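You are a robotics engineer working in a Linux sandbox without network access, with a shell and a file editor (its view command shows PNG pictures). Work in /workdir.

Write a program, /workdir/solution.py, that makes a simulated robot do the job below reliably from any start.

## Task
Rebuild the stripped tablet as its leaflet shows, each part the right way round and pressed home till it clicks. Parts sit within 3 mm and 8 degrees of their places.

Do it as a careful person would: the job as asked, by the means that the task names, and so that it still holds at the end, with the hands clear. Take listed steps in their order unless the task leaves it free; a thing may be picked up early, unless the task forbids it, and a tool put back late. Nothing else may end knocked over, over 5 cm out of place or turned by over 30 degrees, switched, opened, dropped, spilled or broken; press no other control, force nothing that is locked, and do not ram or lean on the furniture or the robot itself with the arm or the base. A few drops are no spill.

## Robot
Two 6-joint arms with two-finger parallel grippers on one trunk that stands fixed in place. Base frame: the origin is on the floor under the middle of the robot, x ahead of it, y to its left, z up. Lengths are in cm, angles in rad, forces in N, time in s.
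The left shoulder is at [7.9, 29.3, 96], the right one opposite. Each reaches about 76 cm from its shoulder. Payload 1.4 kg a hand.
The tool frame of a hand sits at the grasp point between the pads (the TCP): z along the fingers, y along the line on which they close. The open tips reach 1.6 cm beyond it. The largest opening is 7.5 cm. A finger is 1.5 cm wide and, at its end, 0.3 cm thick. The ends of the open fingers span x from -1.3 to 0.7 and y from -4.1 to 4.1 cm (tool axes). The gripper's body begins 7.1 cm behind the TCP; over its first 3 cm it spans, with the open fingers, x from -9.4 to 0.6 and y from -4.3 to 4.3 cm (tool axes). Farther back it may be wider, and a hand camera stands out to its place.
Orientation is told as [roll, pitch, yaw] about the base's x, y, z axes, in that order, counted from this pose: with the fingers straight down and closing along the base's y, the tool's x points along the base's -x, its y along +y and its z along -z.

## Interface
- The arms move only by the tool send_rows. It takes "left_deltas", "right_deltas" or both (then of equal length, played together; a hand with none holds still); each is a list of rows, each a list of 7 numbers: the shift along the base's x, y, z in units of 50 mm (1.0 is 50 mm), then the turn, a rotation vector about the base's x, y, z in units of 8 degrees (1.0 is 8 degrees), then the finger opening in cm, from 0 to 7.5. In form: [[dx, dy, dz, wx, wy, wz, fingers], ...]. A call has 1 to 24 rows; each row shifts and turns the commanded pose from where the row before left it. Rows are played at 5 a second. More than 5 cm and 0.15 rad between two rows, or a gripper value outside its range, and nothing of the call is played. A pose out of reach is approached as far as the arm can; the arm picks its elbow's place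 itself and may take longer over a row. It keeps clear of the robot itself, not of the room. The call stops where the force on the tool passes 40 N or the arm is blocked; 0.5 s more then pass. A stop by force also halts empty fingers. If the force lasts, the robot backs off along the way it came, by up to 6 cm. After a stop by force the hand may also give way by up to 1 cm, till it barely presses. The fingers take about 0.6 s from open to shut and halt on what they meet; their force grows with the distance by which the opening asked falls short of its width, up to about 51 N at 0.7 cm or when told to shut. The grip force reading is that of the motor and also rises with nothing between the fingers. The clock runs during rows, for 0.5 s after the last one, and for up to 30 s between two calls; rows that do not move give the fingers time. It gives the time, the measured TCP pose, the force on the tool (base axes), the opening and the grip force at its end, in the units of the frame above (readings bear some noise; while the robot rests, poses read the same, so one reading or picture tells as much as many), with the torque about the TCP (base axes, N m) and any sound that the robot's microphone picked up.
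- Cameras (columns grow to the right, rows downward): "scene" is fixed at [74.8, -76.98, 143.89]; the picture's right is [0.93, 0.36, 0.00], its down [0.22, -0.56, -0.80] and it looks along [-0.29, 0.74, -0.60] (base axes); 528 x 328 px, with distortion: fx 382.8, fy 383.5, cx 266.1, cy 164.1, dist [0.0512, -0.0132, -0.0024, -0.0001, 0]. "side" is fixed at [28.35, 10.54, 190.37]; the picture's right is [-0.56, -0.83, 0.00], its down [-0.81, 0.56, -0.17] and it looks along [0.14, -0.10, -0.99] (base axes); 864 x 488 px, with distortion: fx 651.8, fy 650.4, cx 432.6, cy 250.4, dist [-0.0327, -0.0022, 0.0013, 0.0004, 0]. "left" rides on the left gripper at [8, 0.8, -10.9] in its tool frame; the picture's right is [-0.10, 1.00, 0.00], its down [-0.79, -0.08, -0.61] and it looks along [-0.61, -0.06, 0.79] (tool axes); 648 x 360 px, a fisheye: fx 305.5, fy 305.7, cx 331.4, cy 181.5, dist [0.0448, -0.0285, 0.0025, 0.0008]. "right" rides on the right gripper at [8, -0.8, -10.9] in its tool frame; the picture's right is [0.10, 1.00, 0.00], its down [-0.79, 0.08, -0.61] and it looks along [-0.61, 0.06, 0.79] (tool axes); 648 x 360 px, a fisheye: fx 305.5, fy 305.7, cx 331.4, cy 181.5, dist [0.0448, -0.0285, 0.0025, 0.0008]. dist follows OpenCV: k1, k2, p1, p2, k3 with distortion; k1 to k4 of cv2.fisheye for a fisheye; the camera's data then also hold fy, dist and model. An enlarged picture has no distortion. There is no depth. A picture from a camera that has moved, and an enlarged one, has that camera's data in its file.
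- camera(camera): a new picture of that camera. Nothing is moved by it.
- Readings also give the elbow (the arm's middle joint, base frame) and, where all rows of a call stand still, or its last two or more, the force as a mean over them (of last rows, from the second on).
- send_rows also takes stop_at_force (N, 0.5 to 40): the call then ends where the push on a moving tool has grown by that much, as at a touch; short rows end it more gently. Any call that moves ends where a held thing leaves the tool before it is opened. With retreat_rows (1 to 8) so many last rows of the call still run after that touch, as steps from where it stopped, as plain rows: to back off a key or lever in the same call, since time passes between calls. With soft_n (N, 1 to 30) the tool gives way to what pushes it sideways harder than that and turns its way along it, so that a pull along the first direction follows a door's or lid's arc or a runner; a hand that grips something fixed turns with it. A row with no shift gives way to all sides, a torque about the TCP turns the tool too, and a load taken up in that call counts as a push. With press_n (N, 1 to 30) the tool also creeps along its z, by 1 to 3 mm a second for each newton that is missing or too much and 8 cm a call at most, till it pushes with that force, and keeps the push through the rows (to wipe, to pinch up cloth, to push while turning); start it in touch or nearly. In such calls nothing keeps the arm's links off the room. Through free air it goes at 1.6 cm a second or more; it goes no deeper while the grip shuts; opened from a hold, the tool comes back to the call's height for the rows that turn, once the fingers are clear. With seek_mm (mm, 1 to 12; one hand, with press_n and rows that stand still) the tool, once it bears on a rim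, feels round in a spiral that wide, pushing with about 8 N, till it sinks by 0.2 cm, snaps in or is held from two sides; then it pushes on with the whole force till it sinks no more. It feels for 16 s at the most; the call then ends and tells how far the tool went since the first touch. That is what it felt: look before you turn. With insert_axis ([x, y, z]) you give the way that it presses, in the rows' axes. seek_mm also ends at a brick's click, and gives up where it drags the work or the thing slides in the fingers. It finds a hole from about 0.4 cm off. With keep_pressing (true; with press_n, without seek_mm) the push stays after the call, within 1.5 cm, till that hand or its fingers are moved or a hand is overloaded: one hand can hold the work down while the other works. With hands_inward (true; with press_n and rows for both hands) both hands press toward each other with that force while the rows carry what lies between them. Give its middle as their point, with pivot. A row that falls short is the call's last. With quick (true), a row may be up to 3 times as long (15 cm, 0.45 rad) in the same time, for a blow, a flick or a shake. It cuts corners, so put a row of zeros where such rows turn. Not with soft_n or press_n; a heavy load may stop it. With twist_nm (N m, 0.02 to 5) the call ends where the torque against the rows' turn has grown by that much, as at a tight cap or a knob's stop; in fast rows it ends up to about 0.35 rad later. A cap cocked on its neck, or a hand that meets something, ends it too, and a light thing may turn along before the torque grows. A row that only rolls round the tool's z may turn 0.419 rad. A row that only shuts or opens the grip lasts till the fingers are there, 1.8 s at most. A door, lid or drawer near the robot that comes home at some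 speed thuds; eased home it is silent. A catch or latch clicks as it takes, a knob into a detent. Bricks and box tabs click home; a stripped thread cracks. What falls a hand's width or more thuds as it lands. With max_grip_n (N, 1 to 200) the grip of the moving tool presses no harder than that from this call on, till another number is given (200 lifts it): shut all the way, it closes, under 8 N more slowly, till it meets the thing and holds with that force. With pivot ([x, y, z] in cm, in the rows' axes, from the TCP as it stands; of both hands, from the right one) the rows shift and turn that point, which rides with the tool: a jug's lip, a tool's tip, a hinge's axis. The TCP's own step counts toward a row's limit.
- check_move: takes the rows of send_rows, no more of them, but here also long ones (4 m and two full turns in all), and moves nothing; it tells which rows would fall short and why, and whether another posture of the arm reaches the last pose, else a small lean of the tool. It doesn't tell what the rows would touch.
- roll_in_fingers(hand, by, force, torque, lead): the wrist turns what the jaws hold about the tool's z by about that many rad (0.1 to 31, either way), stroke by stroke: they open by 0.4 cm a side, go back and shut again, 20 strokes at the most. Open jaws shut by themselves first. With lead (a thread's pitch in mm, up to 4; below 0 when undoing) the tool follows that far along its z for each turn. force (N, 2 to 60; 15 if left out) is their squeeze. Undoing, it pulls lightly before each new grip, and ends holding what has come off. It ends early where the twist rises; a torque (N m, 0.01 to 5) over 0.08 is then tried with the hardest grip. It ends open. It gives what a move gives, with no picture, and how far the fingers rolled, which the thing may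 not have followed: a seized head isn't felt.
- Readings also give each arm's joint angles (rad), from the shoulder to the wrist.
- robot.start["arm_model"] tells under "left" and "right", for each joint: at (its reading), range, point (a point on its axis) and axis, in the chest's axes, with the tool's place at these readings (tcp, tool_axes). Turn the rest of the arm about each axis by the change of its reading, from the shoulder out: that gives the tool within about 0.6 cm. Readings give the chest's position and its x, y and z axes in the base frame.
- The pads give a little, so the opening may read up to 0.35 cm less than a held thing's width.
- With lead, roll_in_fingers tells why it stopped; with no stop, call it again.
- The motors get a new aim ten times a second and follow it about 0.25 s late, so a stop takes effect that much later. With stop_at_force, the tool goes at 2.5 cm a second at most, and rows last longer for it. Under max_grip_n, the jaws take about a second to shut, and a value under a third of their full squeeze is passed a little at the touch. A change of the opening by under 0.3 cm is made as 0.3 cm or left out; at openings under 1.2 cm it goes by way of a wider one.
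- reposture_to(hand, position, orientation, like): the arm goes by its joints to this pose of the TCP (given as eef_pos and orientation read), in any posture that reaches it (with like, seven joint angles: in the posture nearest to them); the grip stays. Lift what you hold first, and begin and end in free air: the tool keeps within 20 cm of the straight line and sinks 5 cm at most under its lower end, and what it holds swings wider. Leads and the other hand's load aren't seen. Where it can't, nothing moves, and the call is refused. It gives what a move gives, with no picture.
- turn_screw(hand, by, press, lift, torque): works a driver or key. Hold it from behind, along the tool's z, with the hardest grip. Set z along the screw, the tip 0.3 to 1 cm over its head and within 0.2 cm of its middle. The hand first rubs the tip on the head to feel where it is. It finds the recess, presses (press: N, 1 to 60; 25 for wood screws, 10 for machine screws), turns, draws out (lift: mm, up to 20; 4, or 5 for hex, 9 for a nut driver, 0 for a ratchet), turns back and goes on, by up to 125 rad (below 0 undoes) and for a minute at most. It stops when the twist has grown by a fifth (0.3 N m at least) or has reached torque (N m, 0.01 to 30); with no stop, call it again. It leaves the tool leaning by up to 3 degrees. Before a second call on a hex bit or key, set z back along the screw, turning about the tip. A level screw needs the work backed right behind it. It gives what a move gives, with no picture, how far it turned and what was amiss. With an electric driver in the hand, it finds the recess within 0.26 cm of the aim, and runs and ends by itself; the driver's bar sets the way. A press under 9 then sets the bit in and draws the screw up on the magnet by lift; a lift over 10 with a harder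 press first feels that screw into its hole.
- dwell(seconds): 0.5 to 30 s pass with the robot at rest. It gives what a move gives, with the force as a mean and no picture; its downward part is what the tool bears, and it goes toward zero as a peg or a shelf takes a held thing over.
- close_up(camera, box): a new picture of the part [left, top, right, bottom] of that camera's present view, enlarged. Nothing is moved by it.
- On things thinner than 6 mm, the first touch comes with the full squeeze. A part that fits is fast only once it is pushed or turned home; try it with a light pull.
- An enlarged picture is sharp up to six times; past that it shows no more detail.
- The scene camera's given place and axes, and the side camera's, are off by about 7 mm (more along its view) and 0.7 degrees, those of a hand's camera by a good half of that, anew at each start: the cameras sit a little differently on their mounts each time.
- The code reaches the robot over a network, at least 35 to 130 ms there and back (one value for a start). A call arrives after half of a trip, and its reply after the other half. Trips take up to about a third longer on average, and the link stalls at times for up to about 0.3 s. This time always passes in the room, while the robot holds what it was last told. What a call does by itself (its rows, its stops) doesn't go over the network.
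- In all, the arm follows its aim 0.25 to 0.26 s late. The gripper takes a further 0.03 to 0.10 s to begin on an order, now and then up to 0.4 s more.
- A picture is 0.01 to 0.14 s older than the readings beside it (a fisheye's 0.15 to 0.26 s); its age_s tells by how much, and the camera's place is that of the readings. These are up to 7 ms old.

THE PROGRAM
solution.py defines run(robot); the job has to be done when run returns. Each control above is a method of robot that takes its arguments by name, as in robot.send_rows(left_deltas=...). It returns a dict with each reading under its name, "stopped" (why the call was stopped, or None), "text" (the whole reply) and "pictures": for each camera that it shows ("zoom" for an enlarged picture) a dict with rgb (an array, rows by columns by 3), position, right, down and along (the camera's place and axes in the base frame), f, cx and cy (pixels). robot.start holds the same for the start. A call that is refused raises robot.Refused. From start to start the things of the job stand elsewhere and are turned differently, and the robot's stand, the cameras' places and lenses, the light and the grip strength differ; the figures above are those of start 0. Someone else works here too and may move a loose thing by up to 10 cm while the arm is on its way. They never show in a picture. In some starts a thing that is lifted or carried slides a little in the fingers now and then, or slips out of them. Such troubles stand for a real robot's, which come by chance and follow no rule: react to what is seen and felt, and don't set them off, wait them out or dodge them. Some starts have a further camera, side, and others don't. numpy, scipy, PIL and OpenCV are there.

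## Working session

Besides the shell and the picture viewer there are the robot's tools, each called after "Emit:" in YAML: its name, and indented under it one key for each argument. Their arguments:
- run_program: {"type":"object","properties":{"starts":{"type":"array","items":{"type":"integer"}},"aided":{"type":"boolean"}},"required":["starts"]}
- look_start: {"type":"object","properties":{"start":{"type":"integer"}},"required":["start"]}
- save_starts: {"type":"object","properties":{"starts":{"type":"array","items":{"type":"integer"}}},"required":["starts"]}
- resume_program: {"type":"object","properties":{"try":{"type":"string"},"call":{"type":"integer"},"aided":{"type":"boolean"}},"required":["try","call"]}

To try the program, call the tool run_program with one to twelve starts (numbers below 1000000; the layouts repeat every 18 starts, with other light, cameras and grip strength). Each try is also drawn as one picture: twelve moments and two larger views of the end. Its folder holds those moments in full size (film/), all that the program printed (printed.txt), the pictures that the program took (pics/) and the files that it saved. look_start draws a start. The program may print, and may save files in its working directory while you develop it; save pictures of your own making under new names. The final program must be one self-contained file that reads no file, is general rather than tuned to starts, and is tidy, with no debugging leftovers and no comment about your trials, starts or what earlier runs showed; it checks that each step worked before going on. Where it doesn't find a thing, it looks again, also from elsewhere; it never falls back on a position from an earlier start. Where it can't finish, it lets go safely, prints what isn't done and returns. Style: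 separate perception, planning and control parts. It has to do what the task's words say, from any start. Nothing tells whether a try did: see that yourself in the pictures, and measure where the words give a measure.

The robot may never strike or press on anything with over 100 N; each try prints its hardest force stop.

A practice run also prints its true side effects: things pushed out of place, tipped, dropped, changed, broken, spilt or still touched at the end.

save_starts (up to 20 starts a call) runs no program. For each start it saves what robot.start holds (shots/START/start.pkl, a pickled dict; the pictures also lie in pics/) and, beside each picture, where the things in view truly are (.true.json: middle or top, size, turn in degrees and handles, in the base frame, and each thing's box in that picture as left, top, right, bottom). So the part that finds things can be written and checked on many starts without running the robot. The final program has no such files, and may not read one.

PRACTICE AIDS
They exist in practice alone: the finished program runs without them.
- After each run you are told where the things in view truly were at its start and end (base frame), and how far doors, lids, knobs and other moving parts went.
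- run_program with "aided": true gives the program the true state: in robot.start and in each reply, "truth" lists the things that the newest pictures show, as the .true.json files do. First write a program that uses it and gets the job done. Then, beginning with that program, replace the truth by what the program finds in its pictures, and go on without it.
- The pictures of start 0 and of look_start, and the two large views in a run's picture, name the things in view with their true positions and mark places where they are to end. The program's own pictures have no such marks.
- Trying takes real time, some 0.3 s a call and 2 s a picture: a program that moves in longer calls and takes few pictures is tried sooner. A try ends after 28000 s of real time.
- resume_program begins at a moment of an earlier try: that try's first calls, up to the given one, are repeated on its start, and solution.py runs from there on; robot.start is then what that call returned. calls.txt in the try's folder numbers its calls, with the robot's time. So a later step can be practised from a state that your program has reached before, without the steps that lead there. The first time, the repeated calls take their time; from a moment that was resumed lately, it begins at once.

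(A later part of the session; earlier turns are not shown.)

```bash
cd /workdir && cat src/00_head* src/10_catalogue*
```

```text
"""Rebuild the stripped tablet in the order of its leaflet.

Layout of this file
  geometry    rigid transforms
  catalogue   shape, print and seat of every part, and the order of the leaflet
  perception  pictures, search and edge fitting of the catalogue's models
  planning    arm kinematics, choice of hand and grip
  control     friction-aware arm motion, looking, picking, placing, pressing
  job         the leaflet's steps with their checks and retries

Lengths are in cm, angles in rad, forces in N.
"""
import functools
import itertools
from collections import namedtuple

import cv2
import numpy as np
from scipy.linalg import block_diag
from scipy.spatial.transform import Rotation


# ============================================================================
# Geometry
# ============================================================================

def pose(xyz=(0, 0, 0), rot=None):
    """A 4x4 transform from a position and a rotation matrix."""
    T = np.eye(4)
    T[:3, 3] = xyz
    if rot is not None:
        T[:3, :3] = rot
    return T


def turn(rotvec):
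    return cv2.Rodrigues(np.asarray(rotvec, float))[0]


def rotvec(R):
    return Rotation.from_matrix(R[:3, :3]).as_rotvec()


def flat(x, y, z=0.0, yaw=0.0):
    """The pose of a thing that lies level."""
    return pose((x, y, z), turn((0, 0, yaw)))


def inv(T):
    return pose(-T[:3, :3].T @ T[:3, 3], T[:3, :3].T)


def apply(T, points):
    return np.asarray(points, float) @ T[:3, :3].T + T[:3, 3]


def step(xi):
    """A small motion (shift, rotation vector) as a transform."""
    return pose(xi[:3], turn(xi[3:]))


def unstep(T):
    return np.r_[T[:3, 3], rotvec(T)]


def wrap(angle):
    return (angle + np.pi) % (2 * np.pi) - np.pi


def yaw_of(T):
    return np.arctan2(T[1, 0] - T[0, 1], T[0, 0] + T[1, 1])


def tilt_of(T):
    return np.arccos(np.clip(T[2, 2], -1, 1))


def levelled(T, z=None):
    return flat(T[0, 3], T[1, 3], T[2, 3] if z is None else z, yaw_of(T))


def lifted(T, height):
    return flat(0, 0, height) @ T


def at_height(T, camera, z):
    """A pose moved along a camera's line of sight to a height."""
    eye, ray = camera[:3, 3], T[:3, 3] - camera[:3, 3]
    return pose(eye + ray * (z - eye[2]) / ray[2], T[:3, :3])


def apart(A, B):
    """Distance between two poses as seen from above."""
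    return np.linalg.norm(A[:2, 3] - B[:2, 3])


def unit(v):
    return v / np.maximum(np.linalg.norm(v, axis=-1, keepdims=True), 1e-9)


class Setback(Exception):
    """A step did not go as meant; the job takes stock and tries again."""
def TRACE(*args): pass  # DEV
def LOG(*args): pass  # DEV
def MOTION(*args): pass  # DEV
def REPORT(*args): pass  # DEV
def TRUTH(*args): pass  # DEV
def CHECKPOINT(*args): pass  # DEV

# ============================================================================
# Catalogue
# ============================================================================
# A model is a pile of upright prisms in painting order; a print is a prism of
# no height. Its frame lies at the middle of its underside, turned as in the
# leaflet: x to the right, y towards the main board's end, z up.

Block = namedtuple("Block", "outline foot z0 z1 colour shiny")

BLACK, DARK, SILVER, WHITE = (35, 35, 37), (66, 66, 70), (190, 190, 190), (215, 212, 208)
GOLD, ORANGE, RED, YELLOW = (200, 170, 75), (195, 100, 35), (180, 50, 48), (195, 170, 55)
GREEN, BLUE, PURPLE = (55, 125, 72), (55, 92, 150), (118, 68, 145)
GREY, WALL, MAT, BENCH = (165, 165, 165), (46, 46, 48), (52, 98, 94), (195, 190, 170)

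WALL_TOP = 0.125        # height of the guide walls round a seat


def rounded(x, y, w, h, r=0.0):
    """Anticlockwise outline of a rectangle with rounded corners."""
    if r == 0:
        return np.array([(x + w / 2, y + h / 2), (x - w / 2, y + h / 2),
                         (x - w / 2, y - h / 2), (x + w / 2, y - h / 2)])
    rx, ry = min(r, w / 2), min(r, h / 2)
    count = 3 if r < 0.2 else 5 if r < 1.5 else 10
    points = []
    for k, (sx, sy) in enumerate(((1, 1), (-1, 1), (-1, -1), (1, -1))):
        for a in np.linspace(k, k + 1, count) * np.pi / 2:
            points.append((x + sx * (w / 2 - rx) + rx * np.cos(a),
                           y + sy * (h / 2 - ry) + ry * np.sin(a)))
    points = np.array(points)
    return points[np.linalg.norm(points - np.roll(points, 1, 0), axis=1) > 1e-6]


def box(x, y, w, h, z0, z1, colour, r=0.0, shiny=False):
    outline = rounded(x, y, w, h, r)
    return Block(outline, outline, z0, z1, colour, shiny)


def mark(x, y, w, h, z, colour, r=0.0):
    return box(x, y, w, h, z, z, colour, r)


def fence(x, y, w, h, z0, z1, bevel, colour):
    """The bevelled guide walls round a seat; long sides have only their ends walled."""
    walls, outer = [], 0.095 + bevel
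    for side, (length, across, order) in itertools.product((-1, 1), ((w, h, 1), (h, w, -1))):
        for at, run in [(0, length)] if length < 2.4 else [(length / 2 - 0.3, 0.6), (0.3 - length / 2, 0.6)]:
            top, foot = (rounded(*np.add((x, y), (at, side * (across / 2 + outer - thick / 2))[::order]),
                                 *(run, thick)[::order]) for thick in (0.055, 0.055 + bevel))
            walls.append(Block(top, foot, z0, z1, colour, False))
    return walls


class Model:
    """Blocks, with points along their edges for fitting, and a skin and a relief for keeping clear."""

    CELL = 0.05

    def __init__(self, blocks, level=0.0):
        self.blocks = blocks
        self.level = level      # it is painted over whatever lies lower than this above its underside
        rows = []
        for index, b in enumerate(blocks):
            for lower, (outline, z) in enumerate([(b.outline, b.z1), (b.foot, b.z0)][:1 + (b.z1 > b.z0)]):
                for start, end in zip(outline, np.roll(outline, -1, 0)):
                    length = np.linalg.norm(end - start)
                    count = max(1, int(length / 0.1))
                    at = start + np.outer((np.arange(count) + 0.5) / count, end - start)
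                    rest = (z, *(end - start) / length, 0, index, lower)
                    rows.append(np.c_[at, np.tile(rest, (count, 1))])
        rows = np.vstack(rows)
        self.points, self.tangents = rows[:, :3], rows[:, 3:6]
        self.owner, self.lower = rows[:, 6].astype(int), rows[:, 7] > 0
        self.shiny = np.array([b.shiny for b in blocks])[self.owner]
        self.low, self.high = self.points.min(0), self.points.max(0)
        self.size = self.high - self.low
        self.radius = np.linalg.norm(self.points[:, :2], axis=1).max()
        self.middle = np.array([0, 0, self.high[2] / 2])
        self.corners = np.c_[rounded(0, 0, *self.size[:2]), np.zeros(4)]
        solid = np.array([b.z1 > b.z0 for b in blocks])[self.owner]
        centres = np.array([b.outline.mean(0) for b in blocks])[self.owner]
        rim, inward = self.points[solid], np.c_[centres - self.points[:, :2], np.zeros(len(centres))][solid]
        self.skin = np.vstack([(rim + share * inward)[::stride] for share, stride in ((0, 2), (0.35, 3), (0.7, 5))])
        self.relief = np.full((self.size[1::-1] / self.CELL).astype(int) + 5, -9, np.float32)
        for b in blocks:
            cv2.fillConvexPoly(self.relief, self.cells(b.foot).astype(np.int32), b.z1)

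    def underside(self):
        """The model without its print, turned over about its y axis."""
        return Model([b._replace(outline=b.foot[::-1] * (-1, 1), foot=b.outline[::-1] * (-1, 1), z0=-b.z1, z1=-b.z0)
                      for b in self.blocks[::-1] if b.z1 > b.z0], self.level)

    def cells(self, points):
        return np.round((points[:, :2] - self.low[:2]) / self.CELL).astype(int) + 2

    def height(self, points):
        """The top surface's height over each point; far below where there is none."""
        column, row = np.clip(self.cells(points), 0, np.array(self.relief.shape[::-1]) - 1).T
        return self.relief[row, column]


def main_board():
    top = 0.28
    return Model([box(0, 0, 9.2, 4.0, 0, 0.23, (50, 103, 62), 0.2),
                  mark(0, 0, 5.8, 3.8, top, (38, 92, 52)),
                  mark(-1.39, 0.53, 1.63, 1.22, top, BLACK), mark(1.8, 0.57, 1.05, 1.15, top, BLACK),
                  mark(0, -1.25, 1.3, 0.55, top, GOLD),
                  *fence(-1.4, 0.6, 2.6, 2.2, top, 0.33, 0.04, SILVER),
                  *fence(1.8, 0.6, 1.8, 2.2, top, 0.33, 0.04, SILVER)])


def socket_board():
    return Model([box(0, 0, 4.4, 1.6, 0, 0.21, BLUE, 0.1), mark(0, 0.43, 1.02, 0.47, 0.22, GOLD),
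                  box(0, -0.43, 0.85, 0.66, 0.21, 0.5, SILVER, 0.05, True)])


def shield_can(w):
    holes = [mark(i * w * 0.228, j * 0.5, w * 0.092, 0.2, 0.29, (55, 55, 60), 1.0)
             for i in (-1, 0, 1) for j in (-1, 0, 1)]
    return Model([box(0, 0, w - 0.02, 2.17, 0, 0.25, SILVER, 0.08, True), *holes])


def heat_sink():
    copper = (190, 108, 55)
    outer_fins = [box(0, side * 1.01, 5.54, 0.17, 0.14, 0.3, copper) for side in (-1, 1)]
    return Model([box(0, 0, 5.6, 2.2, 0, 0.14, copper, 0.08), *outer_fins])


def ribbon():
    top = 0.34
    corners = np.array([(0, 4.3), (-0.42, 3.45), (0.42, 3.45)])
    arrow = Block(corners, corners, top, top, WHITE, False)
    return Model([box(0, -5.0, 1.4, 0.7, 0, top, BLACK), box(0, 5.0, 1.4, 0.7, 0, top, DARK, 0, True),
                  box(0, 0, 1.2, 9.3, top - 0.03, top, (180, 100, 32)), arrow])


def modem():
    return Model([box(0, 0, 2.2, 3.0, 0, 0.15, (45, 78, 135), 0.1),
                  box(0, 0.3, 2.1, 2.3, 0.15, 0.38, (145, 145, 145), 0.08, True),
                  mark(0, 0.29, 1.9, 2.0, 0.41, WHITE), mark(0.02, 0.02, 0.8, 0.88, 0.41, (85, 85, 85))])


def selfie_camera():
    return Model([box(0, 0, 1.1, 1.6, 0, 0.52, PURPLE, 0.1), mark(0, 0.2, 0.34, 0.34, 0.54, WHITE, 1.0),
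                  mark(0, -0.58, 0.92, 0.36, 0.54, (175, 100, 65))])


def rear_camera():
    return Model([box(0, 0, 1.4, 1.9, 0, 0.7, BLACK, 0.1), mark(0, -0.72, 1.22, 0.36, 0.7, (185, 110, 68))])


def motor():
    return Model([box(0, 0, 1.3, 1.3, 0, 0.46, RED, 0.65), mark(0, 0, 1.0, 1.0, 0.47, SILVER, 0.5)])


def headphone_socket():
    return Model([box(0, 0, 1.6, 1.0, 0, 0.57, GREEN, 0.1), mark(0.48, 0, 0.42, 0.82, 0.59, (220, 200, 100))])


def antenna():
    top, copper = 0.54, (175, 135, 65)
    trace = [(-1.15, 0.03, 0.11, 0.6), (-0.86, 0.27, 0.68, 0.11), (-0.56, 0, 0.11, 0.64),
             (-0.29, -0.27, 0.64, 0.11), (-0.02, 0, 0.11, 0.64), (0.26, 0.27, 0.66, 0.11)]
    return Model([box(0, 0, 2.8, 1.0, 0, top, (205, 200, 190), 0.1, True), mark(0.98, 0, 0.52, 0.52, top, RED, 0.26),
                  *[mark(*t, top, copper) for t in trace]])


def speaker():
    top = 0.73
    slots = [mark(0, 0.19 + 0.232 * k, 1.1, 0.11, top, BLACK) for k in range(6)]
    return Model([box(0, 0, 2.0, 3.6, 0, 0.7, (45, 45, 45), 0.15), mark(0, 0.75, 1.55, 1.65, top, SILVER, 0.3),
                  *slots, mark(-0.36, -1.39, 0.37, 0.36, top, GOLD), mark(0.36, -1.39, 0.37, 0.36, top, GOLD)])


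def battery():
    top = 0.64
    return Model([box(0, 0, 5.6, 8.4, 0, top, (185, 183, 182), 0.15, True),
                  mark(0, 3.94, 5.42, 0.33, top, YELLOW), mark(0, -3.94, 5.42, 0.33, top, YELLOW),
                  mark(0, 3.95, 1.6, 0.5, top, RED), mark(1.52, 2.62, 1.31, 1.31, top, (115, 113, 112))])


def cover():
    top = 0.88
    feet = [mark(sx * 10.78, sy * 6.8, 2.0, 2.0, 0.99, ORANGE, 0.7) for sx, sy in ((-1, -1), (1, -1), (1, 1))]
    posts = [box(0, sy * 2.62, 2.0, 0.8, 1.05, 2.38, ORANGE, 0.1) for sy in (-1, 1)]
    return Model([box(0, 0, 24, 16, 0, top, DARK, 1.2), *feet, mark(-11.13, 7.1, 1.2, 1.2, 0.99, ORANGE, 0.4),
                  mark(-9.2, 5.71, 1.7, 1.72, 1.02, SILVER, 0.85), mark(-9.2, 5.71, 1.3, 1.3, 1.04, BLACK, 0.65),
                  mark(0, 0, 6.86, 6.86, 0.99, (40, 40, 43), 3.42), *posts,
                  box(0, 0, 2.36, 6.18, 2.38, 3.11, ORANGE, 0.2)], top)


MODELS = {
    "main board": main_board(), "socket board": socket_board(),
    "large can": shield_can(2.6), "small can": shield_can(1.8),
    "heat sink": heat_sink(), "ribbon": ribbon(), "modem": modem(),
    "selfie camera": selfie_camera(), "rear camera": rear_camera(),
    "motor": motor(), "headphone socket": headphone_socket(),
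    "antenna": antenna(), "speaker": speaker(), "battery": battery(), "cover": cover(),
}

# Parts that look the same after this much of a turn.
SYMMETRY = {"large can": np.pi, "small can": np.pi, "heat sink": np.pi, "motor": 0.01}

# How a part is handled: the height of the fingertips above its underside,
# the size of what they close on, and where it is pressed home.
Handling = namedtuple("Handling", "tips size spots", defaults=(None, ((0, 0),)))
HANDLING = {
    "main board": Handling(-0.12), "socket board": Handling(-0.12, spots=((0, -0.4),)),
    "large can": Handling(-0.12), "small can": Handling(-0.12), "heat sink": Handling(-0.12),
    "ribbon": Handling(0.0, spots=((0, 0), (0, 5.0), (0, -5.0))),
    "modem": Handling(-0.06), "selfie camera": Handling(0.14), "rear camera": Handling(0.25),
    "motor": Handling(0.0), "headphone socket": Handling(0.17), "antenna": Handling(0.15),
    "speaker": Handling(0.25), "battery": Handling(0.24),
    "cover": Handling(1.9, (2.36, 6.18), ((0, 0), (-8, -3), (8, 3))),
}

# The leaflet's steps in order: the kind of part, the middle of its underside
# in the shell (whose frame lies on its floor), and the colour that marks it.
# Those of ON_MAIN_BOARD follow that board's play in its own seat.
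Seat = namedtuple("Seat", "kind at colour")
SEATS = [
    Seat("main board", (0, 5.4, 0), GREEN), Seat("socket board", (0, -6.6, 0), BLUE),
    Seat("large can", (-1.4, 6.0, 0.23), None), Seat("small can", (1.8, 6.0, 0.23), None),
    Seat("heat sink", (0, 6.0, 0.55), None),
    Seat("ribbon", (0, -1.05, 0.27), None),
    Seat("modem", (-9.4, 1.4, 0), WHITE), Seat("selfie camera", (-6.4, 6.2, 0), PURPLE),
    Seat("rear camera", (-9.2, 5.6, 0), BLACK),
    Seat("motor", (8.4, -1.0, 0), RED), Seat("headphone socket", (10.6, 0.2, 0), GREEN),
    Seat("antenna", (7.4, 6.6, 0), (205, 190, 145)), Seat("antenna", (9.6, 3.6, 0), (205, 190, 145)),
    Seat("speaker", (-9.2, -5.0, 0), BLACK), Seat("speaker", (9.2, -5.0, 0), BLACK),
    Seat("battery", (-4.0, -1.2, 0), YELLOW), Seat("battery", (4.0, -1.2, 0), YELLOW),
    Seat("cover", (0, 0, 0.13), None),
]
ON_MAIN_BOARD = "large can", "small can", "heat sink"

PROUD = 0.11            # a part stands this far above its seat till it clicks
MAT_TOP = 74.2          # height of the work mat
MAT_THICKNESS = 0.2
MAT_MIDDLE, MAT_HALF = (0, 1), (44, 19)     # the mat's extent round the place where the shell is laid out
SHELL_FLOOR = 0.35      # the shell's floor above the mat
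TRAY_FLOOR = 0.45       # a tray's floor above the mat
PEDESTAL = 0.72         # a part on its pedestal above the tray's floor


def shell():
    blocks = [box(0, 0, 24, 16, -SHELL_FLOOR, 0.13, WALL, 1.2), mark(0, 0, 23.56, 15.56, 0.02, GREY, 1.0)]
    for seat in SEATS:
        if seat.colour:
            (x, y, _), (w, h, _) = seat.at, MODELS[seat.kind].size
            blocks += [mark(x, y, 0.6 * w, 0.6 * h, 0, seat.colour), *fence(x, y, w, h, 0, WALL_TOP, 0.095, WALL)]
    for side in (-1, 1):        # the clips for the cover
        blocks += [box(side * 11.68, y, 0.2, 1.0, 0, 0.32, WALL) for y in (-2.18, 5.82)]
        blocks += [box(side * 5.54, y, 1.0, 0.2, 0, 0.32, WALL) for y in (-7.7, 7.67)]
    return Model(blocks, -9)


def tray(rows):
    """A tray's model and its pedestals as (kind, x, y); parts lie 3 cm apart in centred rows."""
    sizes = [np.array([MODELS[kind].size[:2] for kind in row]) for row in rows]
    widths = [s[:, 0].sum() + 3 * (len(s) - 1) for s in sizes]
    depth = sum(s[:, 1].max() + 3 for s in sizes) - 3
    blocks, places = [box(0, 0, max(widths) + 1.6, depth + 1.6, -0.33, 0, GREY, 0.5)], []
    y = -depth / 2
    for row, size, width in zip(rows, sizes, widths):
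        x, middle = -width / 2, y + size[:, 1].max() / 2
        for kind, (w, h) in zip(row, size):
            places.append((kind, x + w / 2, middle))
            foot = max(w - 1, 0.7 * w), max(h - 1, 0.7 * h)
            blocks.append(box(x + w / 2, middle, *foot, 0, PEDESTAL - 0.05, (58, 98, 138)))
            x += w + 3
        y += size[:, 1].max() + 3
    return Model(blocks, -9), places


MODELS["shell"] = shell()
TRAYS = {}
MODELS["large tray"], TRAYS["large tray"] = tray([
    ["large can", "small can", "heat sink", "modem"], ["main board", "socket board", "motor"],
    ["battery", "battery", "ribbon"]])
MODELS["small tray"], TRAYS["small tray"] = tray([
    ["rear camera", "selfie camera", "headphone socket", "antenna"], ["speaker", "speaker", "antenna"]])
```

```bash
cd /workdir && cat src/20_vision*
```

```text
# ============================================================================
# Perception
# ============================================================================
# Bodies are (model, pose) pairs. Everything here works in the camera's frame
# unless a camera pose is passed along.

class Picture:
    """A picture with its lens. `hidden` marks pixels that the fingers cover."""

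    def __init__(self, data):
        self.rgb = np.asarray(data["rgb"]).astype(np.float32)
        self.shape = self.rgb.shape[:2]
        self.f = np.array([data["f"], data.get("fy", data["f"])], float)
        self.c = np.array([data["cx"], data["cy"]], float)
        self.lens = data.get("model")
        self.dist = np.array(data["dist"], float) if self.lens else None
        axes = np.c_[data["right"], data["down"], data["along"]]
        self.told = pose(data["position"], Rotation.from_matrix(axes).as_matrix())
        self.hidden = np.zeros(self.shape, bool)
        self._levels = {}

    def project(self, points):
        points = np.asarray(points, float)
        xy = points[..., :2] / np.maximum(points[..., 2:], 0.5)
        r2 = (xy ** 2).sum(-1, keepdims=True)
        if self.lens == "fisheye":
            r = np.sqrt(r2) + 1e-9
            a = np.arctan(r)
            xy = xy * a * np.polyval(np.r_[self.dist[3::-1], 1], np.minimum(a, 1.25) ** 2) / r
        elif self.lens:
            k1, k2, p1, p2, k3 = self.dist
            r2, x, y = np.minimum(r2, 1.5), xy[..., :1], xy[..., 1:]
            xy = xy * np.polyval([k3, k2, k1, 1], r2) + np.concatenate(
                [2 * p1 * x * y + p2 * (r2 + 2 * x * x), p1 * (r2 + 2 * y * y) + 2 * p2 * x * y], -1)
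        return xy * self.f + self.c

    def shows(self, uv, margin=0):
        """Which pixels lie in the picture and clear of the fingers."""
        h, w = self.shape
        u, v = uv[..., 0], uv[..., 1]
        inside = (u >= margin) & (v >= margin) & (u < w - 1 - margin) & (v < h - 1 - margin)
        return inside & ~self.hidden[np.clip(v, 0, h - 1).astype(int), np.clip(u, 0, w - 1).astype(int)]

    def blurred(self, scale):
        if scale not in self._levels:
            self._levels[scale] = cv2.GaussianBlur(self.rgb, (0, 0), 0.8 * scale)
        return self._levels[scale]


def sample(image, uv, interpolation=cv2.INTER_LINEAR):
    """The image's values at an array of pixel places."""
    grid = uv.reshape(len(uv), -1, 2).astype(np.float32)
    out = cv2.remap(image, grid, None, interpolation, borderMode=cv2.BORDER_REPLICATE)
    return out.reshape(uv.shape[:-1] + image.shape[2:])


def facing(model, T):
    """A body as the camera sees it: from below it shows its bare underside."""
    return (model, T) if inv(T)[2, 3] > 0.2 else (model.underside, T @ pose(rot=turn((0, np.pi, 0))))


def render(picture, bodies, project=None, shape=None):
    """Paint bodies from the lowest up, by default as the picture would show them. Returns colours
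    and, per pixel, the number of the face that shows: 2 * block for a top, one more for a side."""
    project, shape = project or picture.project, shape or picture.shape
    bodies = [facing(*body) for body in bodies]
    colours = np.empty(shape + (3,), np.float32)
    colours[:] = MAT
    faces = np.full(shape, -1, np.float32)
    firsts = np.cumsum([0] + [len(model.blocks) for model, _ in bodies])

    def paint(uv, colour, light, face):
        outline = np.round(np.clip(uv, -4000, 4000) * 16).astype(np.int32)
        cv2.fillConvexPoly(colours, outline, [light * value for value in colour], shift=4)
        cv2.fillConvexPoly(faces, outline, float(face), shift=4)

    up = min(bodies, key=lambda body: body[0].level)[1][:3, 2]
    for k in np.argsort([up @ T[:3, 3] + model.level for model, T in bodies], kind="stable"):
        model, T = bodies[k]
        shade = 0.45 * (picture.told[2, :3] @ T[:3, 2]) ** 2
        for index, b in enumerate(model.blocks, firsts[k]):
            n = len(b.outline)
            points = apply(T, np.c_[np.r_[b.outline, b.foot], np.repeat([b.z1, b.z0], n)])
            if points[:, 2].max() < 1:
                continue
            uv = project(points)
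            if (uv.max(0) < 0).any() or (uv.min(0) > shape[::-1]).any():
                continue
            if b.z1 > b.z0:
                paint(cv2.convexHull(uv.astype(np.float32))[:, 0], b.colour, 1 - shade, 2 * index + 1)
            paint(uv[:n], b.colour, 0.55 + shade, 2 * index)
    return colours, faces


def edge_points(model, T):
    """A body's edges as rows of point, tangent, face and whether it is shiny,
    with the two upright edges that bound a part as the camera sees it."""
    rows = np.c_[model.points, model.tangents, 2 * model.owner + model.lower, model.shiny]
    if model.level == 0:
        index = int(np.argmax([np.ptp(b.outline, axis=0).prod() * (b.z1 - b.z0) for b in model.blocks]))
        b, eye = model.blocks[index], complex(*inv(T)[:2, 3])
        bearings = np.angle(1 - b.outline @ (1, 1j) / eye)
        rows = np.vstack([rows] + [(*b.outline[corner], z, 0, 0, way, 2 * index + 1, b.shiny)
                                   for corner, way in ((bearings.argmin(), 1), (bearings.argmax(), -1))
                                   for z in np.arange(b.z0 + 0.08, b.z1 - 0.05, 0.08)])
    return np.c_[apply(T, rows[:, :3]), rows[:, 3:6] @ T[:3, :3].T, rows[:, 6:]]


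Edges = namedtuple("Edges", "points normals places strength")
Fit = namedtuple("Fit", "pose score count covariance")


def find_edges(picture, group, context, scale, reach):
    """Where the picture shows the edges that the group's bodies should make.

    For each visible edge point, up to three places along its normal (as
    normal . pixel) at which the colour changes in the expected way."""
    shape = tuple(int(np.ceil(n / scale)) for n in picture.shape)
    colours, faces = render(picture, group + context, lambda p: picture.project(p) / scale, shape)
    parts, first = [], 0
    for model, T in (facing(*body) for body in group):
        per_point = 0.1 * picture.f[0] / max(np.linalg.norm(T[:3, 3]), 8.0)
        rows = edge_points(model, T)[::max(1, int(round(3.5 * scale / per_point)))]
        rows[:, 6] += 2 * first
        parts.append(rows)
        first += len(model.blocks)
    rows = np.vstack(parts)
    uv = picture.project(rows[:, :3])
    keep = (rows[:, 2] > 2) & picture.shows(uv, 2 * scale)
    rows, uv = rows[keep], uv[keep]
    if len(rows) < 4:
        return None
    along = unit(picture.project(rows[:, :3] + 0.01 * rows[:, 3:6]) - uv)
    normals = np.c_[-along[:, 1], along[:, 0]]
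    probe = uv[:, None] / scale + normals[:, None] * np.array([-1.2, 1.9])[:, None]
    face, colour = sample(faces, probe, cv2.INTER_NEAREST), sample(colours, probe, cv2.INTER_NEAREST)
    change = colour[:, 1] - colour[:, 0]
    contrast = np.linalg.norm(change, axis=1)
    any_sign = (face[:, 1] < 0) | (rows[:, 7] > 0)
    own = (face[:, 0] == rows[:, 6]) | (face[:, 0] == rows[:, 6] + 1) & (rows[:, 6] % 2 == 0)
    keep = own & (face[:, 1] != face[:, 0]) & (any_sign | (contrast > 38))
    keep &= picture.shows(uv + 3 * scale * normals) & picture.shows(uv - 3 * scale * normals)
    if keep.sum() < 4:
        return None
    rows, uv, along, normals, change, any_sign = (a[keep] for a in (rows, uv, along, normals, change, any_sign))

    offsets = np.arange(-reach - 2, reach + 3) * scale
    grid = (uv[:, None, None] + normals[:, None, None] * offsets[:, None, None]
            + along[:, None, None] * (np.array([-1.3, 0, 1.3]) * scale)[:, None])
    profile = sample(picture.blurred(scale), grid).mean(2)
    slope = profile[:, 2:] - profile[:, :-2]
    size = np.linalg.norm(slope, axis=2)
    agree = (slope * unit(change)[:, None]).sum(2)
    response = np.where(any_sign[:, None], size, np.maximum(agree, 0))
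    left, mid, right = response[:, :-2], response[:, 1:-1], response[:, 2:]
    peak = (mid > left) & (mid >= right) & (mid > 9) & (mid > 0.55 * size[:, 1:-1])
    peak &= mid > 0.25 * mid.max(1, keepdims=True)
    shift = 0.5 * (left - right) / np.minimum(left - 2 * mid + right, -1e-6)
    best = np.argsort(-mid * peak, axis=1)[:, :3]
    places = np.take_along_axis(offsets[2:-2] + shift * scale, best, 1) + (uv * normals).sum(1)[:, None]
    strength = np.take_along_axis(np.minimum(mid / 30, 1) * peak, best, 1)
    return Edges(rows[:, :3], normals, places, strength)


def fit(picture, group, pivot, sigma, context=(), slack=0.3, start=None, riders=()):
    """Move a rigid group of bodies till its edges lie on the picture's.

    The group's poses are given relative to the frame `pivot`, whose expected
    pose in the camera's frame is known to `sigma` (three shifts and three
    turns in that frame). `slack` is how far off the first guess may look, in
    cm. `context` stays put and `riders` move along; both may hide edges. The
    result holds the fitted pivot, the share of edges that matched, their number
    and the remaining uncertainty."""
    T = pivot if start is None else start
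    prior = np.diag(1 / np.square(sigma))
    pixels = slack * picture.f[0] / np.linalg.norm((T @ group[0][1])[:3, 3])
    scales = [s for s in (8, 4, 2) if pixels > 3 * s]
    stages = [(s, 7, 4.0) for s in scales] + [(1, 7, 3.0), (1, 4, 1.2)]
    for scale, reach, width in stages:
        edges = find_edges(picture, [(m, T @ P) for m, P in group],
                           [*context, *((m, T @ P) for m, P in riders)], scale, reach)
        if edges is None:
            return Fit(T, 0.0, 0, np.diag(np.square(sigma)))
        local = apply(inv(T), edges.points)
        for tolerance in np.geomspace(width, 0.9, 6) * scale:
            points = apply(T, local)
            uv = picture.project(points)
            gaps = edges.places - (uv * edges.normals).sum(1)[:, None]
            weights = edges.strength / (1 + (gaps / tolerance) ** 2) ** 2
            choice = weights.argmax(1)[:, None]
            gap, weight = np.take_along_axis(gaps, choice, 1)[:, 0], np.take_along_axis(weights, choice, 1)[:, 0]
            pull = np.stack([((picture.project(points + 0.01 * axis) - uv) * edges.normals).sum(1) / 0.01
                             for axis in T[:3, :3].T], 1)
            J = np.c_[pull, np.cross(local, pull)]
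            weight = weight / (1.5 * scale) ** 2
            information = J.T @ (J * weight[:, None]) + prior
            T = T @ step(np.linalg.solve(information, J.T @ (weight * gap) - prior @ unstep(inv(pivot) @ T)))
    hit = ((np.abs(gaps) < 1.5) & (edges.strength > 0)).any(1)
    return Fit(T, hit.mean(), int(hit.sum()), np.linalg.inv(information))


def edge_field(rgb, floor):
    """Colour gradients of about unit length, with hue weighed above brightness."""
    log = np.log(cv2.GaussianBlur(rgb, (0, 0), 1.0) + 25)
    channels = cv2.transform(log, np.array([[0.33, 0.34, 0.33], [1.4, -1.4, 0], [0.6, 0.6, -1.2]]))
    gx, gy = (cv2.Sobel(channels, cv2.CV_32F, dx, 1 - dx, scale=1 / 8) for dx in (1, 0))
    size = np.sqrt((gx ** 2 + gy ** 2).sum(2, keepdims=True) + floor ** 2)
    return gx / size, gy / size


def unsigned(gx, gy):
    """An edge field's directions with their angles doubled, so that either contrast counts alike."""
    return np.dstack([(gx ** 2 - gy ** 2).sum(2), 2 * (gx * gy).sum(2)])


def search(picture, camera, group, centre, reach, yaws, density, count=3, on_mat=True, ignore=False):
    """Likely poses of a level group within `reach` of `centre` (its frame's place in the
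    base frame), best first, as (score, pose). `ignore` marks pixels that don't count."""
    radius = max(model.radius + np.linalg.norm(P[:2, 3]) for model, P in group) + 3 / density
    model, P = group[0]
    plane = centre[2] + P[2, 3] + model.blocks[0].z1
    eye, view = camera[:3, 3], inv(camera)
    half, span = int(radius * density) + 1, int(reach * density) + 1
    axis = np.arange(-half - span, half + span + 1) / density
    ground = np.stack(np.broadcast_arrays(centre[0] + axis[:, None], centre[1] + axis, plane), -1)
    points = apply(view, ground)
    uv = picture.project(points)
    seen = picture.shows(uv) & (points[..., 2] > 2)
    if not seen.any():
        return []
    shrink = picture.f[0] / np.median(np.linalg.norm(points[seen], axis=1)) / density
    top = sample(picture.blurred(max(1, int(0.5 * shrink))), uv)
    seen = cv2.erode(seen.astype(np.float32), np.ones((5, 5)))
    seen *= 1 - 0.8 * sample(np.zeros(picture.shape, np.float32) + ignore, uv)
    field = edge_field(top, 0.025)
    field = [g * seen[..., None] for g in (*field, unsigned(*field))]

    def onto_plane(points):
        rays = points @ camera[:3, :3].T
        spot = eye[:2] + rays[:, :2] * (plane - eye[2]) / np.minimum(rays[:, 2:], -0.1)
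        return ((spot - centre[:2]) * density + half)[:, ::-1] * 2 + 0.5

    found, size = [], 2 * half + 1
    for yaw in yaws:
        T = view @ flat(*centre, yaw)
        colours, faces = render(picture, [(m, T @ P) for m, P in group], onto_plane, (2 * size, 2 * size))
        template = edge_field(cv2.resize(colours, (size, size), interpolation=cv2.INTER_AREA), 0.04)
        if not on_mat:      # on unknown ground the outline may have any contrast
            inside = cv2.resize((faces >= 0).astype(np.float32), (size, size), interpolation=cv2.INTER_AREA)
            outline = unsigned(*edge_field(np.dstack([60 + 120 * inside] * 3), 0.08))
            template = [g * cv2.erode(inside, np.ones((5, 5)))[..., None] for g in template] + [outline]
        energy = sum((g ** 2).sum(2) for g in template)
        match = sum(cv2.matchTemplate(a, b, cv2.TM_CCORR) for a, b in zip(field, template))
        match /= cv2.matchTemplate(seen, energy, cv2.TM_CCORR) + 0.25 * energy.sum()
        for _ in range(min(count, 4)):
            i, j = np.unravel_index(match.argmax(), match.shape)
            found.append((1.25 * match[i, j], flat(centre[0] + (i - span) / density,
                                                   centre[1] + (j - span) / density, centre[2], yaw)))
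            cv2.circle(match, (int(j), int(i)), int(0.4 * half) + 1, -1.0, -1)
    found.sort(key=lambda item: -item[0])
    distinct = []
    for score, T in found:
        if all(apart(T, U) > 0.4 * radius or abs(wrap(yaw_of(T) - yaw_of(U))) > 0.6 for _, U in distinct):
            distinct.append((score, T))
        if len(distinct) == count:
            break
    return distinct


def outlines(picture, bodies):
    """The pixels on and next to the edges of some bodies."""
    faces, kernel = render(picture, bodies)[1], np.ones((7, 7))
    return cv2.dilate(faces, kernel) != cv2.erode(faces, kernel)


def likeness(picture, model, T):
    """How well the colours on a body's upturned faces match the picture's, from 0 to 1."""
    model, T = facing(model, T)
    colours, faces = render(picture, [(model, T)])
    faces[picture.hidden] = -1
    sides = (0, 1) if abs(picture.told[2, :3] @ T[:3, 2]) < 0.8 else (0,)
    ratios, areas = [], []
    for colour, side in itertools.product(sorted({b.colour for b in model.blocks}), sides):
        where = np.isin(faces, [2 * k + side for k, b in enumerate(model.blocks) if b.colour == colour])
        if where.sum() >= 12:
            ratios.append(np.log((np.median(picture.rgb[where], 0) + 30) / (colours[where][0] + 30)))
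            areas.append(where.sum())
    if not ratios:
        return 0.0
    ratios, weights = np.array(ratios), np.power(areas, 0.25)
    light = ratios.mean(1)
    tint = np.linalg.norm(ratios - light[:, None], axis=1)
    light -= np.clip(np.average(light, weights=weights), -0.35, 0.35)
    return float(np.exp(-np.average((tint / 0.3) ** 2 + (light / 0.5) ** 2, weights=weights)))


# The hand's frame has the tool's axes and lies midway between the fingertips,
# at the corner that faces the camera. FINGER holds one finger's corners in it.
HAND = pose((0.5, 0, 1.6))
FINGER_END = 0.95       # width of a finger's flat end
FINGER_ROUNDING = 0.11  # how far that end lies beyond the outline that the camera sees
FINGER = np.array([(x, y, z) for z, near, far, thick in ((0.05, 0.06, -1.0, 0.33), (-8.7, 0.3, -9.9, 2.5))
                   for x in (near, far) for y in (-0.04, thick)])
PALM = np.array(list(itertools.product((0.3, -10.0), (-6.5, 6.5), (-8.5, -12.0))))


def hide_hand(picture, mount, width):
    """Mark what the fingers and the palm cover, for a camera at `mount` in the hand."""
    mask = np.zeros(picture.shape, np.uint8)
    for corners in ((FINGER + (0, width / 2, 0)) * (1, side, 1) for side in (-1, 1)):
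        paint_hull(mask, picture, apply(inv(mount), corners))
    paint_hull(mask, picture, apply(inv(mount), PALM))
    picture.hidden = cv2.dilate(mask, np.ones((5, 5))) > 0


def paint_hull(mask, picture, corners):
    share = np.linspace(0, 1, 5)[:, None, None, None]
    points = (share * corners[:, None] + (1 - share) * corners).reshape(-1, 3)
    uv = np.clip(picture.project(points), -3000, 3000).astype(np.int32)
    cv2.fillConvexPoly(mask, cv2.convexHull(uv), 1)


def find_fingertips(pictures, mount, width):
    """The camera's true place in the hand, from pictures of the open fingers over
    different ground: only the fingers are dark in all of them. None if they don't show."""
    picture = pictures[0]
    bright = cv2.GaussianBlur(np.max([p.rgb[..., 1] for p in pictures], 0), (0, 0), 0.7)
    rays = []
    for side in (-1, 1):
        tip = picture.project(apply(inv(mount), (0, side * width / 2, 0)))
        for reach, up in ((90, 1), (40, 4)):
            corner = tip.round().astype(int) - reach
            patch = cv2.getRectSubPix(bright, (2 * reach + 1,) * 2, (corner + reach).tolist())
            patch = cv2.resize(patch, None, fx=up, fy=up, interpolation=cv2.INTER_CUBIC)
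            low, high = np.percentile(patch, (2, 60))
            _, labels = cv2.connectedComponents((patch < (low + high) / 2).astype(np.uint8))
            if high < 1.5 * low or not labels[-1].any():
                return None
            finger = labels == np.bincount(labels[-1][labels[-1] > 0]).argmax()
            top = np.flatnonzero(finger.any(1))[0]
            rows = np.arange(top + 7 * up, top + 21 * up)
            if top == 0 or rows[-1] >= len(finger):
                return None
            inner = [np.flatnonzero(finger[row])[0 if side > 0 else -1] - 0.5 * side for row in rows]
            tip = np.array([np.polyval(np.polyfit(rows, inner, 1), top) + 0.5, top]) / up - 0.5 + corner
        rays.append(mount[:3, :3] @ np.r_[(tip - picture.c) / picture.f, 1])
    depths = np.linalg.lstsq(np.c_[-rays[0], rays[1]], (0, width, 0), rcond=None)[0]
    place = -(depths[0] * rays[0] + depths[1] * rays[1]) / 2 - (0, 0, FINGER_ROUNDING)
    skew = np.linalg.norm(depths[1] * rays[1] - depths[0] * rays[0] - (0, width, 0))
    return pose(place, mount[:3, :3]) if np.linalg.norm(place - mount[:3, 3]) < 2.5 and skew < 0.15 else None


class Anchor:
    """The frame of something that mostly stays put: a first guess of its pose, and
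    how far off that may be, which grows whenever the thing may have been pushed."""

    SIGMA = np.array((1.5, 1.5, 0.1, 0.001, 0.001, 0.05))

    def __init__(self, guess):
        self.pose, self.variance = guess, 1.0

    def jolt(self, distance):
        self.variance += (distance / self.SIGMA[0]) ** 2


class Belief:
    """How far a hand truly lies from where its motors read it.

    A Gaussian process over the sightings of anchors: steady offsets of the joints,
    the hand and the base, a part that changes with posture, a part that drifts
    from look to look, and the error of each anchor's own guess."""

    JOINT, HAND, BASE = (0.01, 0.01, 0.015, 0.02, 0.02, 0.04), (0.4,) * 3 + (0.04,) * 3, (0.3,) * 3 + (0.005,) * 3
    POSTURE, DRIFT = np.repeat([0.3, 0.008], 3), np.repeat([0.08, 0.004], 3)
    MEMORY = 60

    def __init__(self, chain):
        self.chain, self.sightings, self.looks = chain, [], 0

    def _describe(self, q, anchor):
        hand = self.chain.forward(q) @ HAND
        steady = np.hstack([self.chain.jacobian(q) * self.JOINT,
                            np.kron(np.eye(2), hand[:3, :3]) * self.HAND, np.diag(self.BASE)])
        own = np.eye(6)
        own[:3, 3:] = np.cross(np.eye(3), hand[:3, 3] - anchor.pose[:3, 3]).T
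        return q, self.looks, anchor, anchor.variance, steady, own * anchor.SIGMA

    def _kernel(self, these, those):
        q, t, anchor, variance, steady, own = zip(*these)
        q2, t2, anchor2, variance2, steady2, own2 = zip(*those)
        distance = np.linalg.norm(np.array(q)[:, None] - np.array(q2), axis=2)
        later = np.abs(np.subtract.outer(t, t2))
        same = np.array([[a is b for b in anchor2] for a in anchor]) * np.minimum.outer(variance, variance2)
        return (np.vstack(steady) @ np.vstack(steady2).T
                + np.kron(same, np.ones((6, 6))) * (np.vstack(own) @ np.vstack(own2).T)
                + np.kron(np.exp(-distance ** 2 / 0.5), np.diag(self.POSTURE ** 2))
                + np.kron(np.exp(-later / 3 - distance / 0.4), np.diag(self.DRIFT ** 2)))

    def note(self, q, anchor, hand, covariance):
        """At the joint angles q the hand was seen at `hand`, taking the anchor's guess as true."""
        self.looks += 1
        read = self.chain.forward(q) @ HAND
        error = np.r_[hand[:3, 3] - read[:3, 3], rotvec(hand[:3, :3] @ read[:3, :3].T)]
        if len(self.sightings) >= self.MEMORY:
            angles = np.array([s[0][0] for s in self.sightings])
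            gaps = np.linalg.norm(angles[:, None] - angles, axis=2) + np.tril(np.full((len(angles),) * 2, 9.0))
            del self.sightings[gaps[:-10].min(1).argmin()]
        self.sightings.append((self._describe(q, anchor), error, covariance))
        inputs, errors, noises = zip(*self.sightings)
        self.precision = np.linalg.inv(self._kernel(inputs, inputs) + block_diag(*noises))
        self.weights = self.precision @ np.concatenate(errors)

    def knows(self, anchor):
        return any(inputs[2] is anchor for inputs, _, _ in self.sightings)

    def error(self, q, anchor):
        if not self.sightings:
            return np.zeros(6)
        return self._kernel([self._describe(q, anchor)], [s[0] for s in self.sightings]) @ self.weights

    def doubt(self, q, anchor):
        """The standard deviation that is left in the error."""
        this = [self._describe(q, anchor)]
        covariance = self._kernel(this, this)
        if self.sightings:
            cross = self._kernel(this, [s[0] for s in self.sightings])
            covariance -= cross @ self.precision @ cross.T
        return np.sqrt(np.abs(np.diag(covariance)) + self.DRIFT ** 2)

    def hand(self, q, anchor):
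        error, read = self.error(q, anchor), self.chain.forward(q) @ HAND
        return pose(read[:3, 3] + error[:3], turn(error[3:]) @ read[:3, :3])

    def tool(self, hand, anchor, rounds=3, q=None):
        """The tool pose that the motors read when the hand is at a pose, or that they
        would read if the error stayed as it is at the angles q."""
        tool = hand @ inv(HAND)
        for _ in range(rounds if q is None else 1):
            error = self.error(self.chain.inverse(tool)[0] if q is None else q, anchor)
            tool = pose(hand[:3, 3] - error[:3], turn(-error[3:]) @ hand[:3, :3]) @ inv(HAND)
        return tool

    def joints(self, hand, anchor):
        return self.chain.solve(self.tool(hand, anchor))
```

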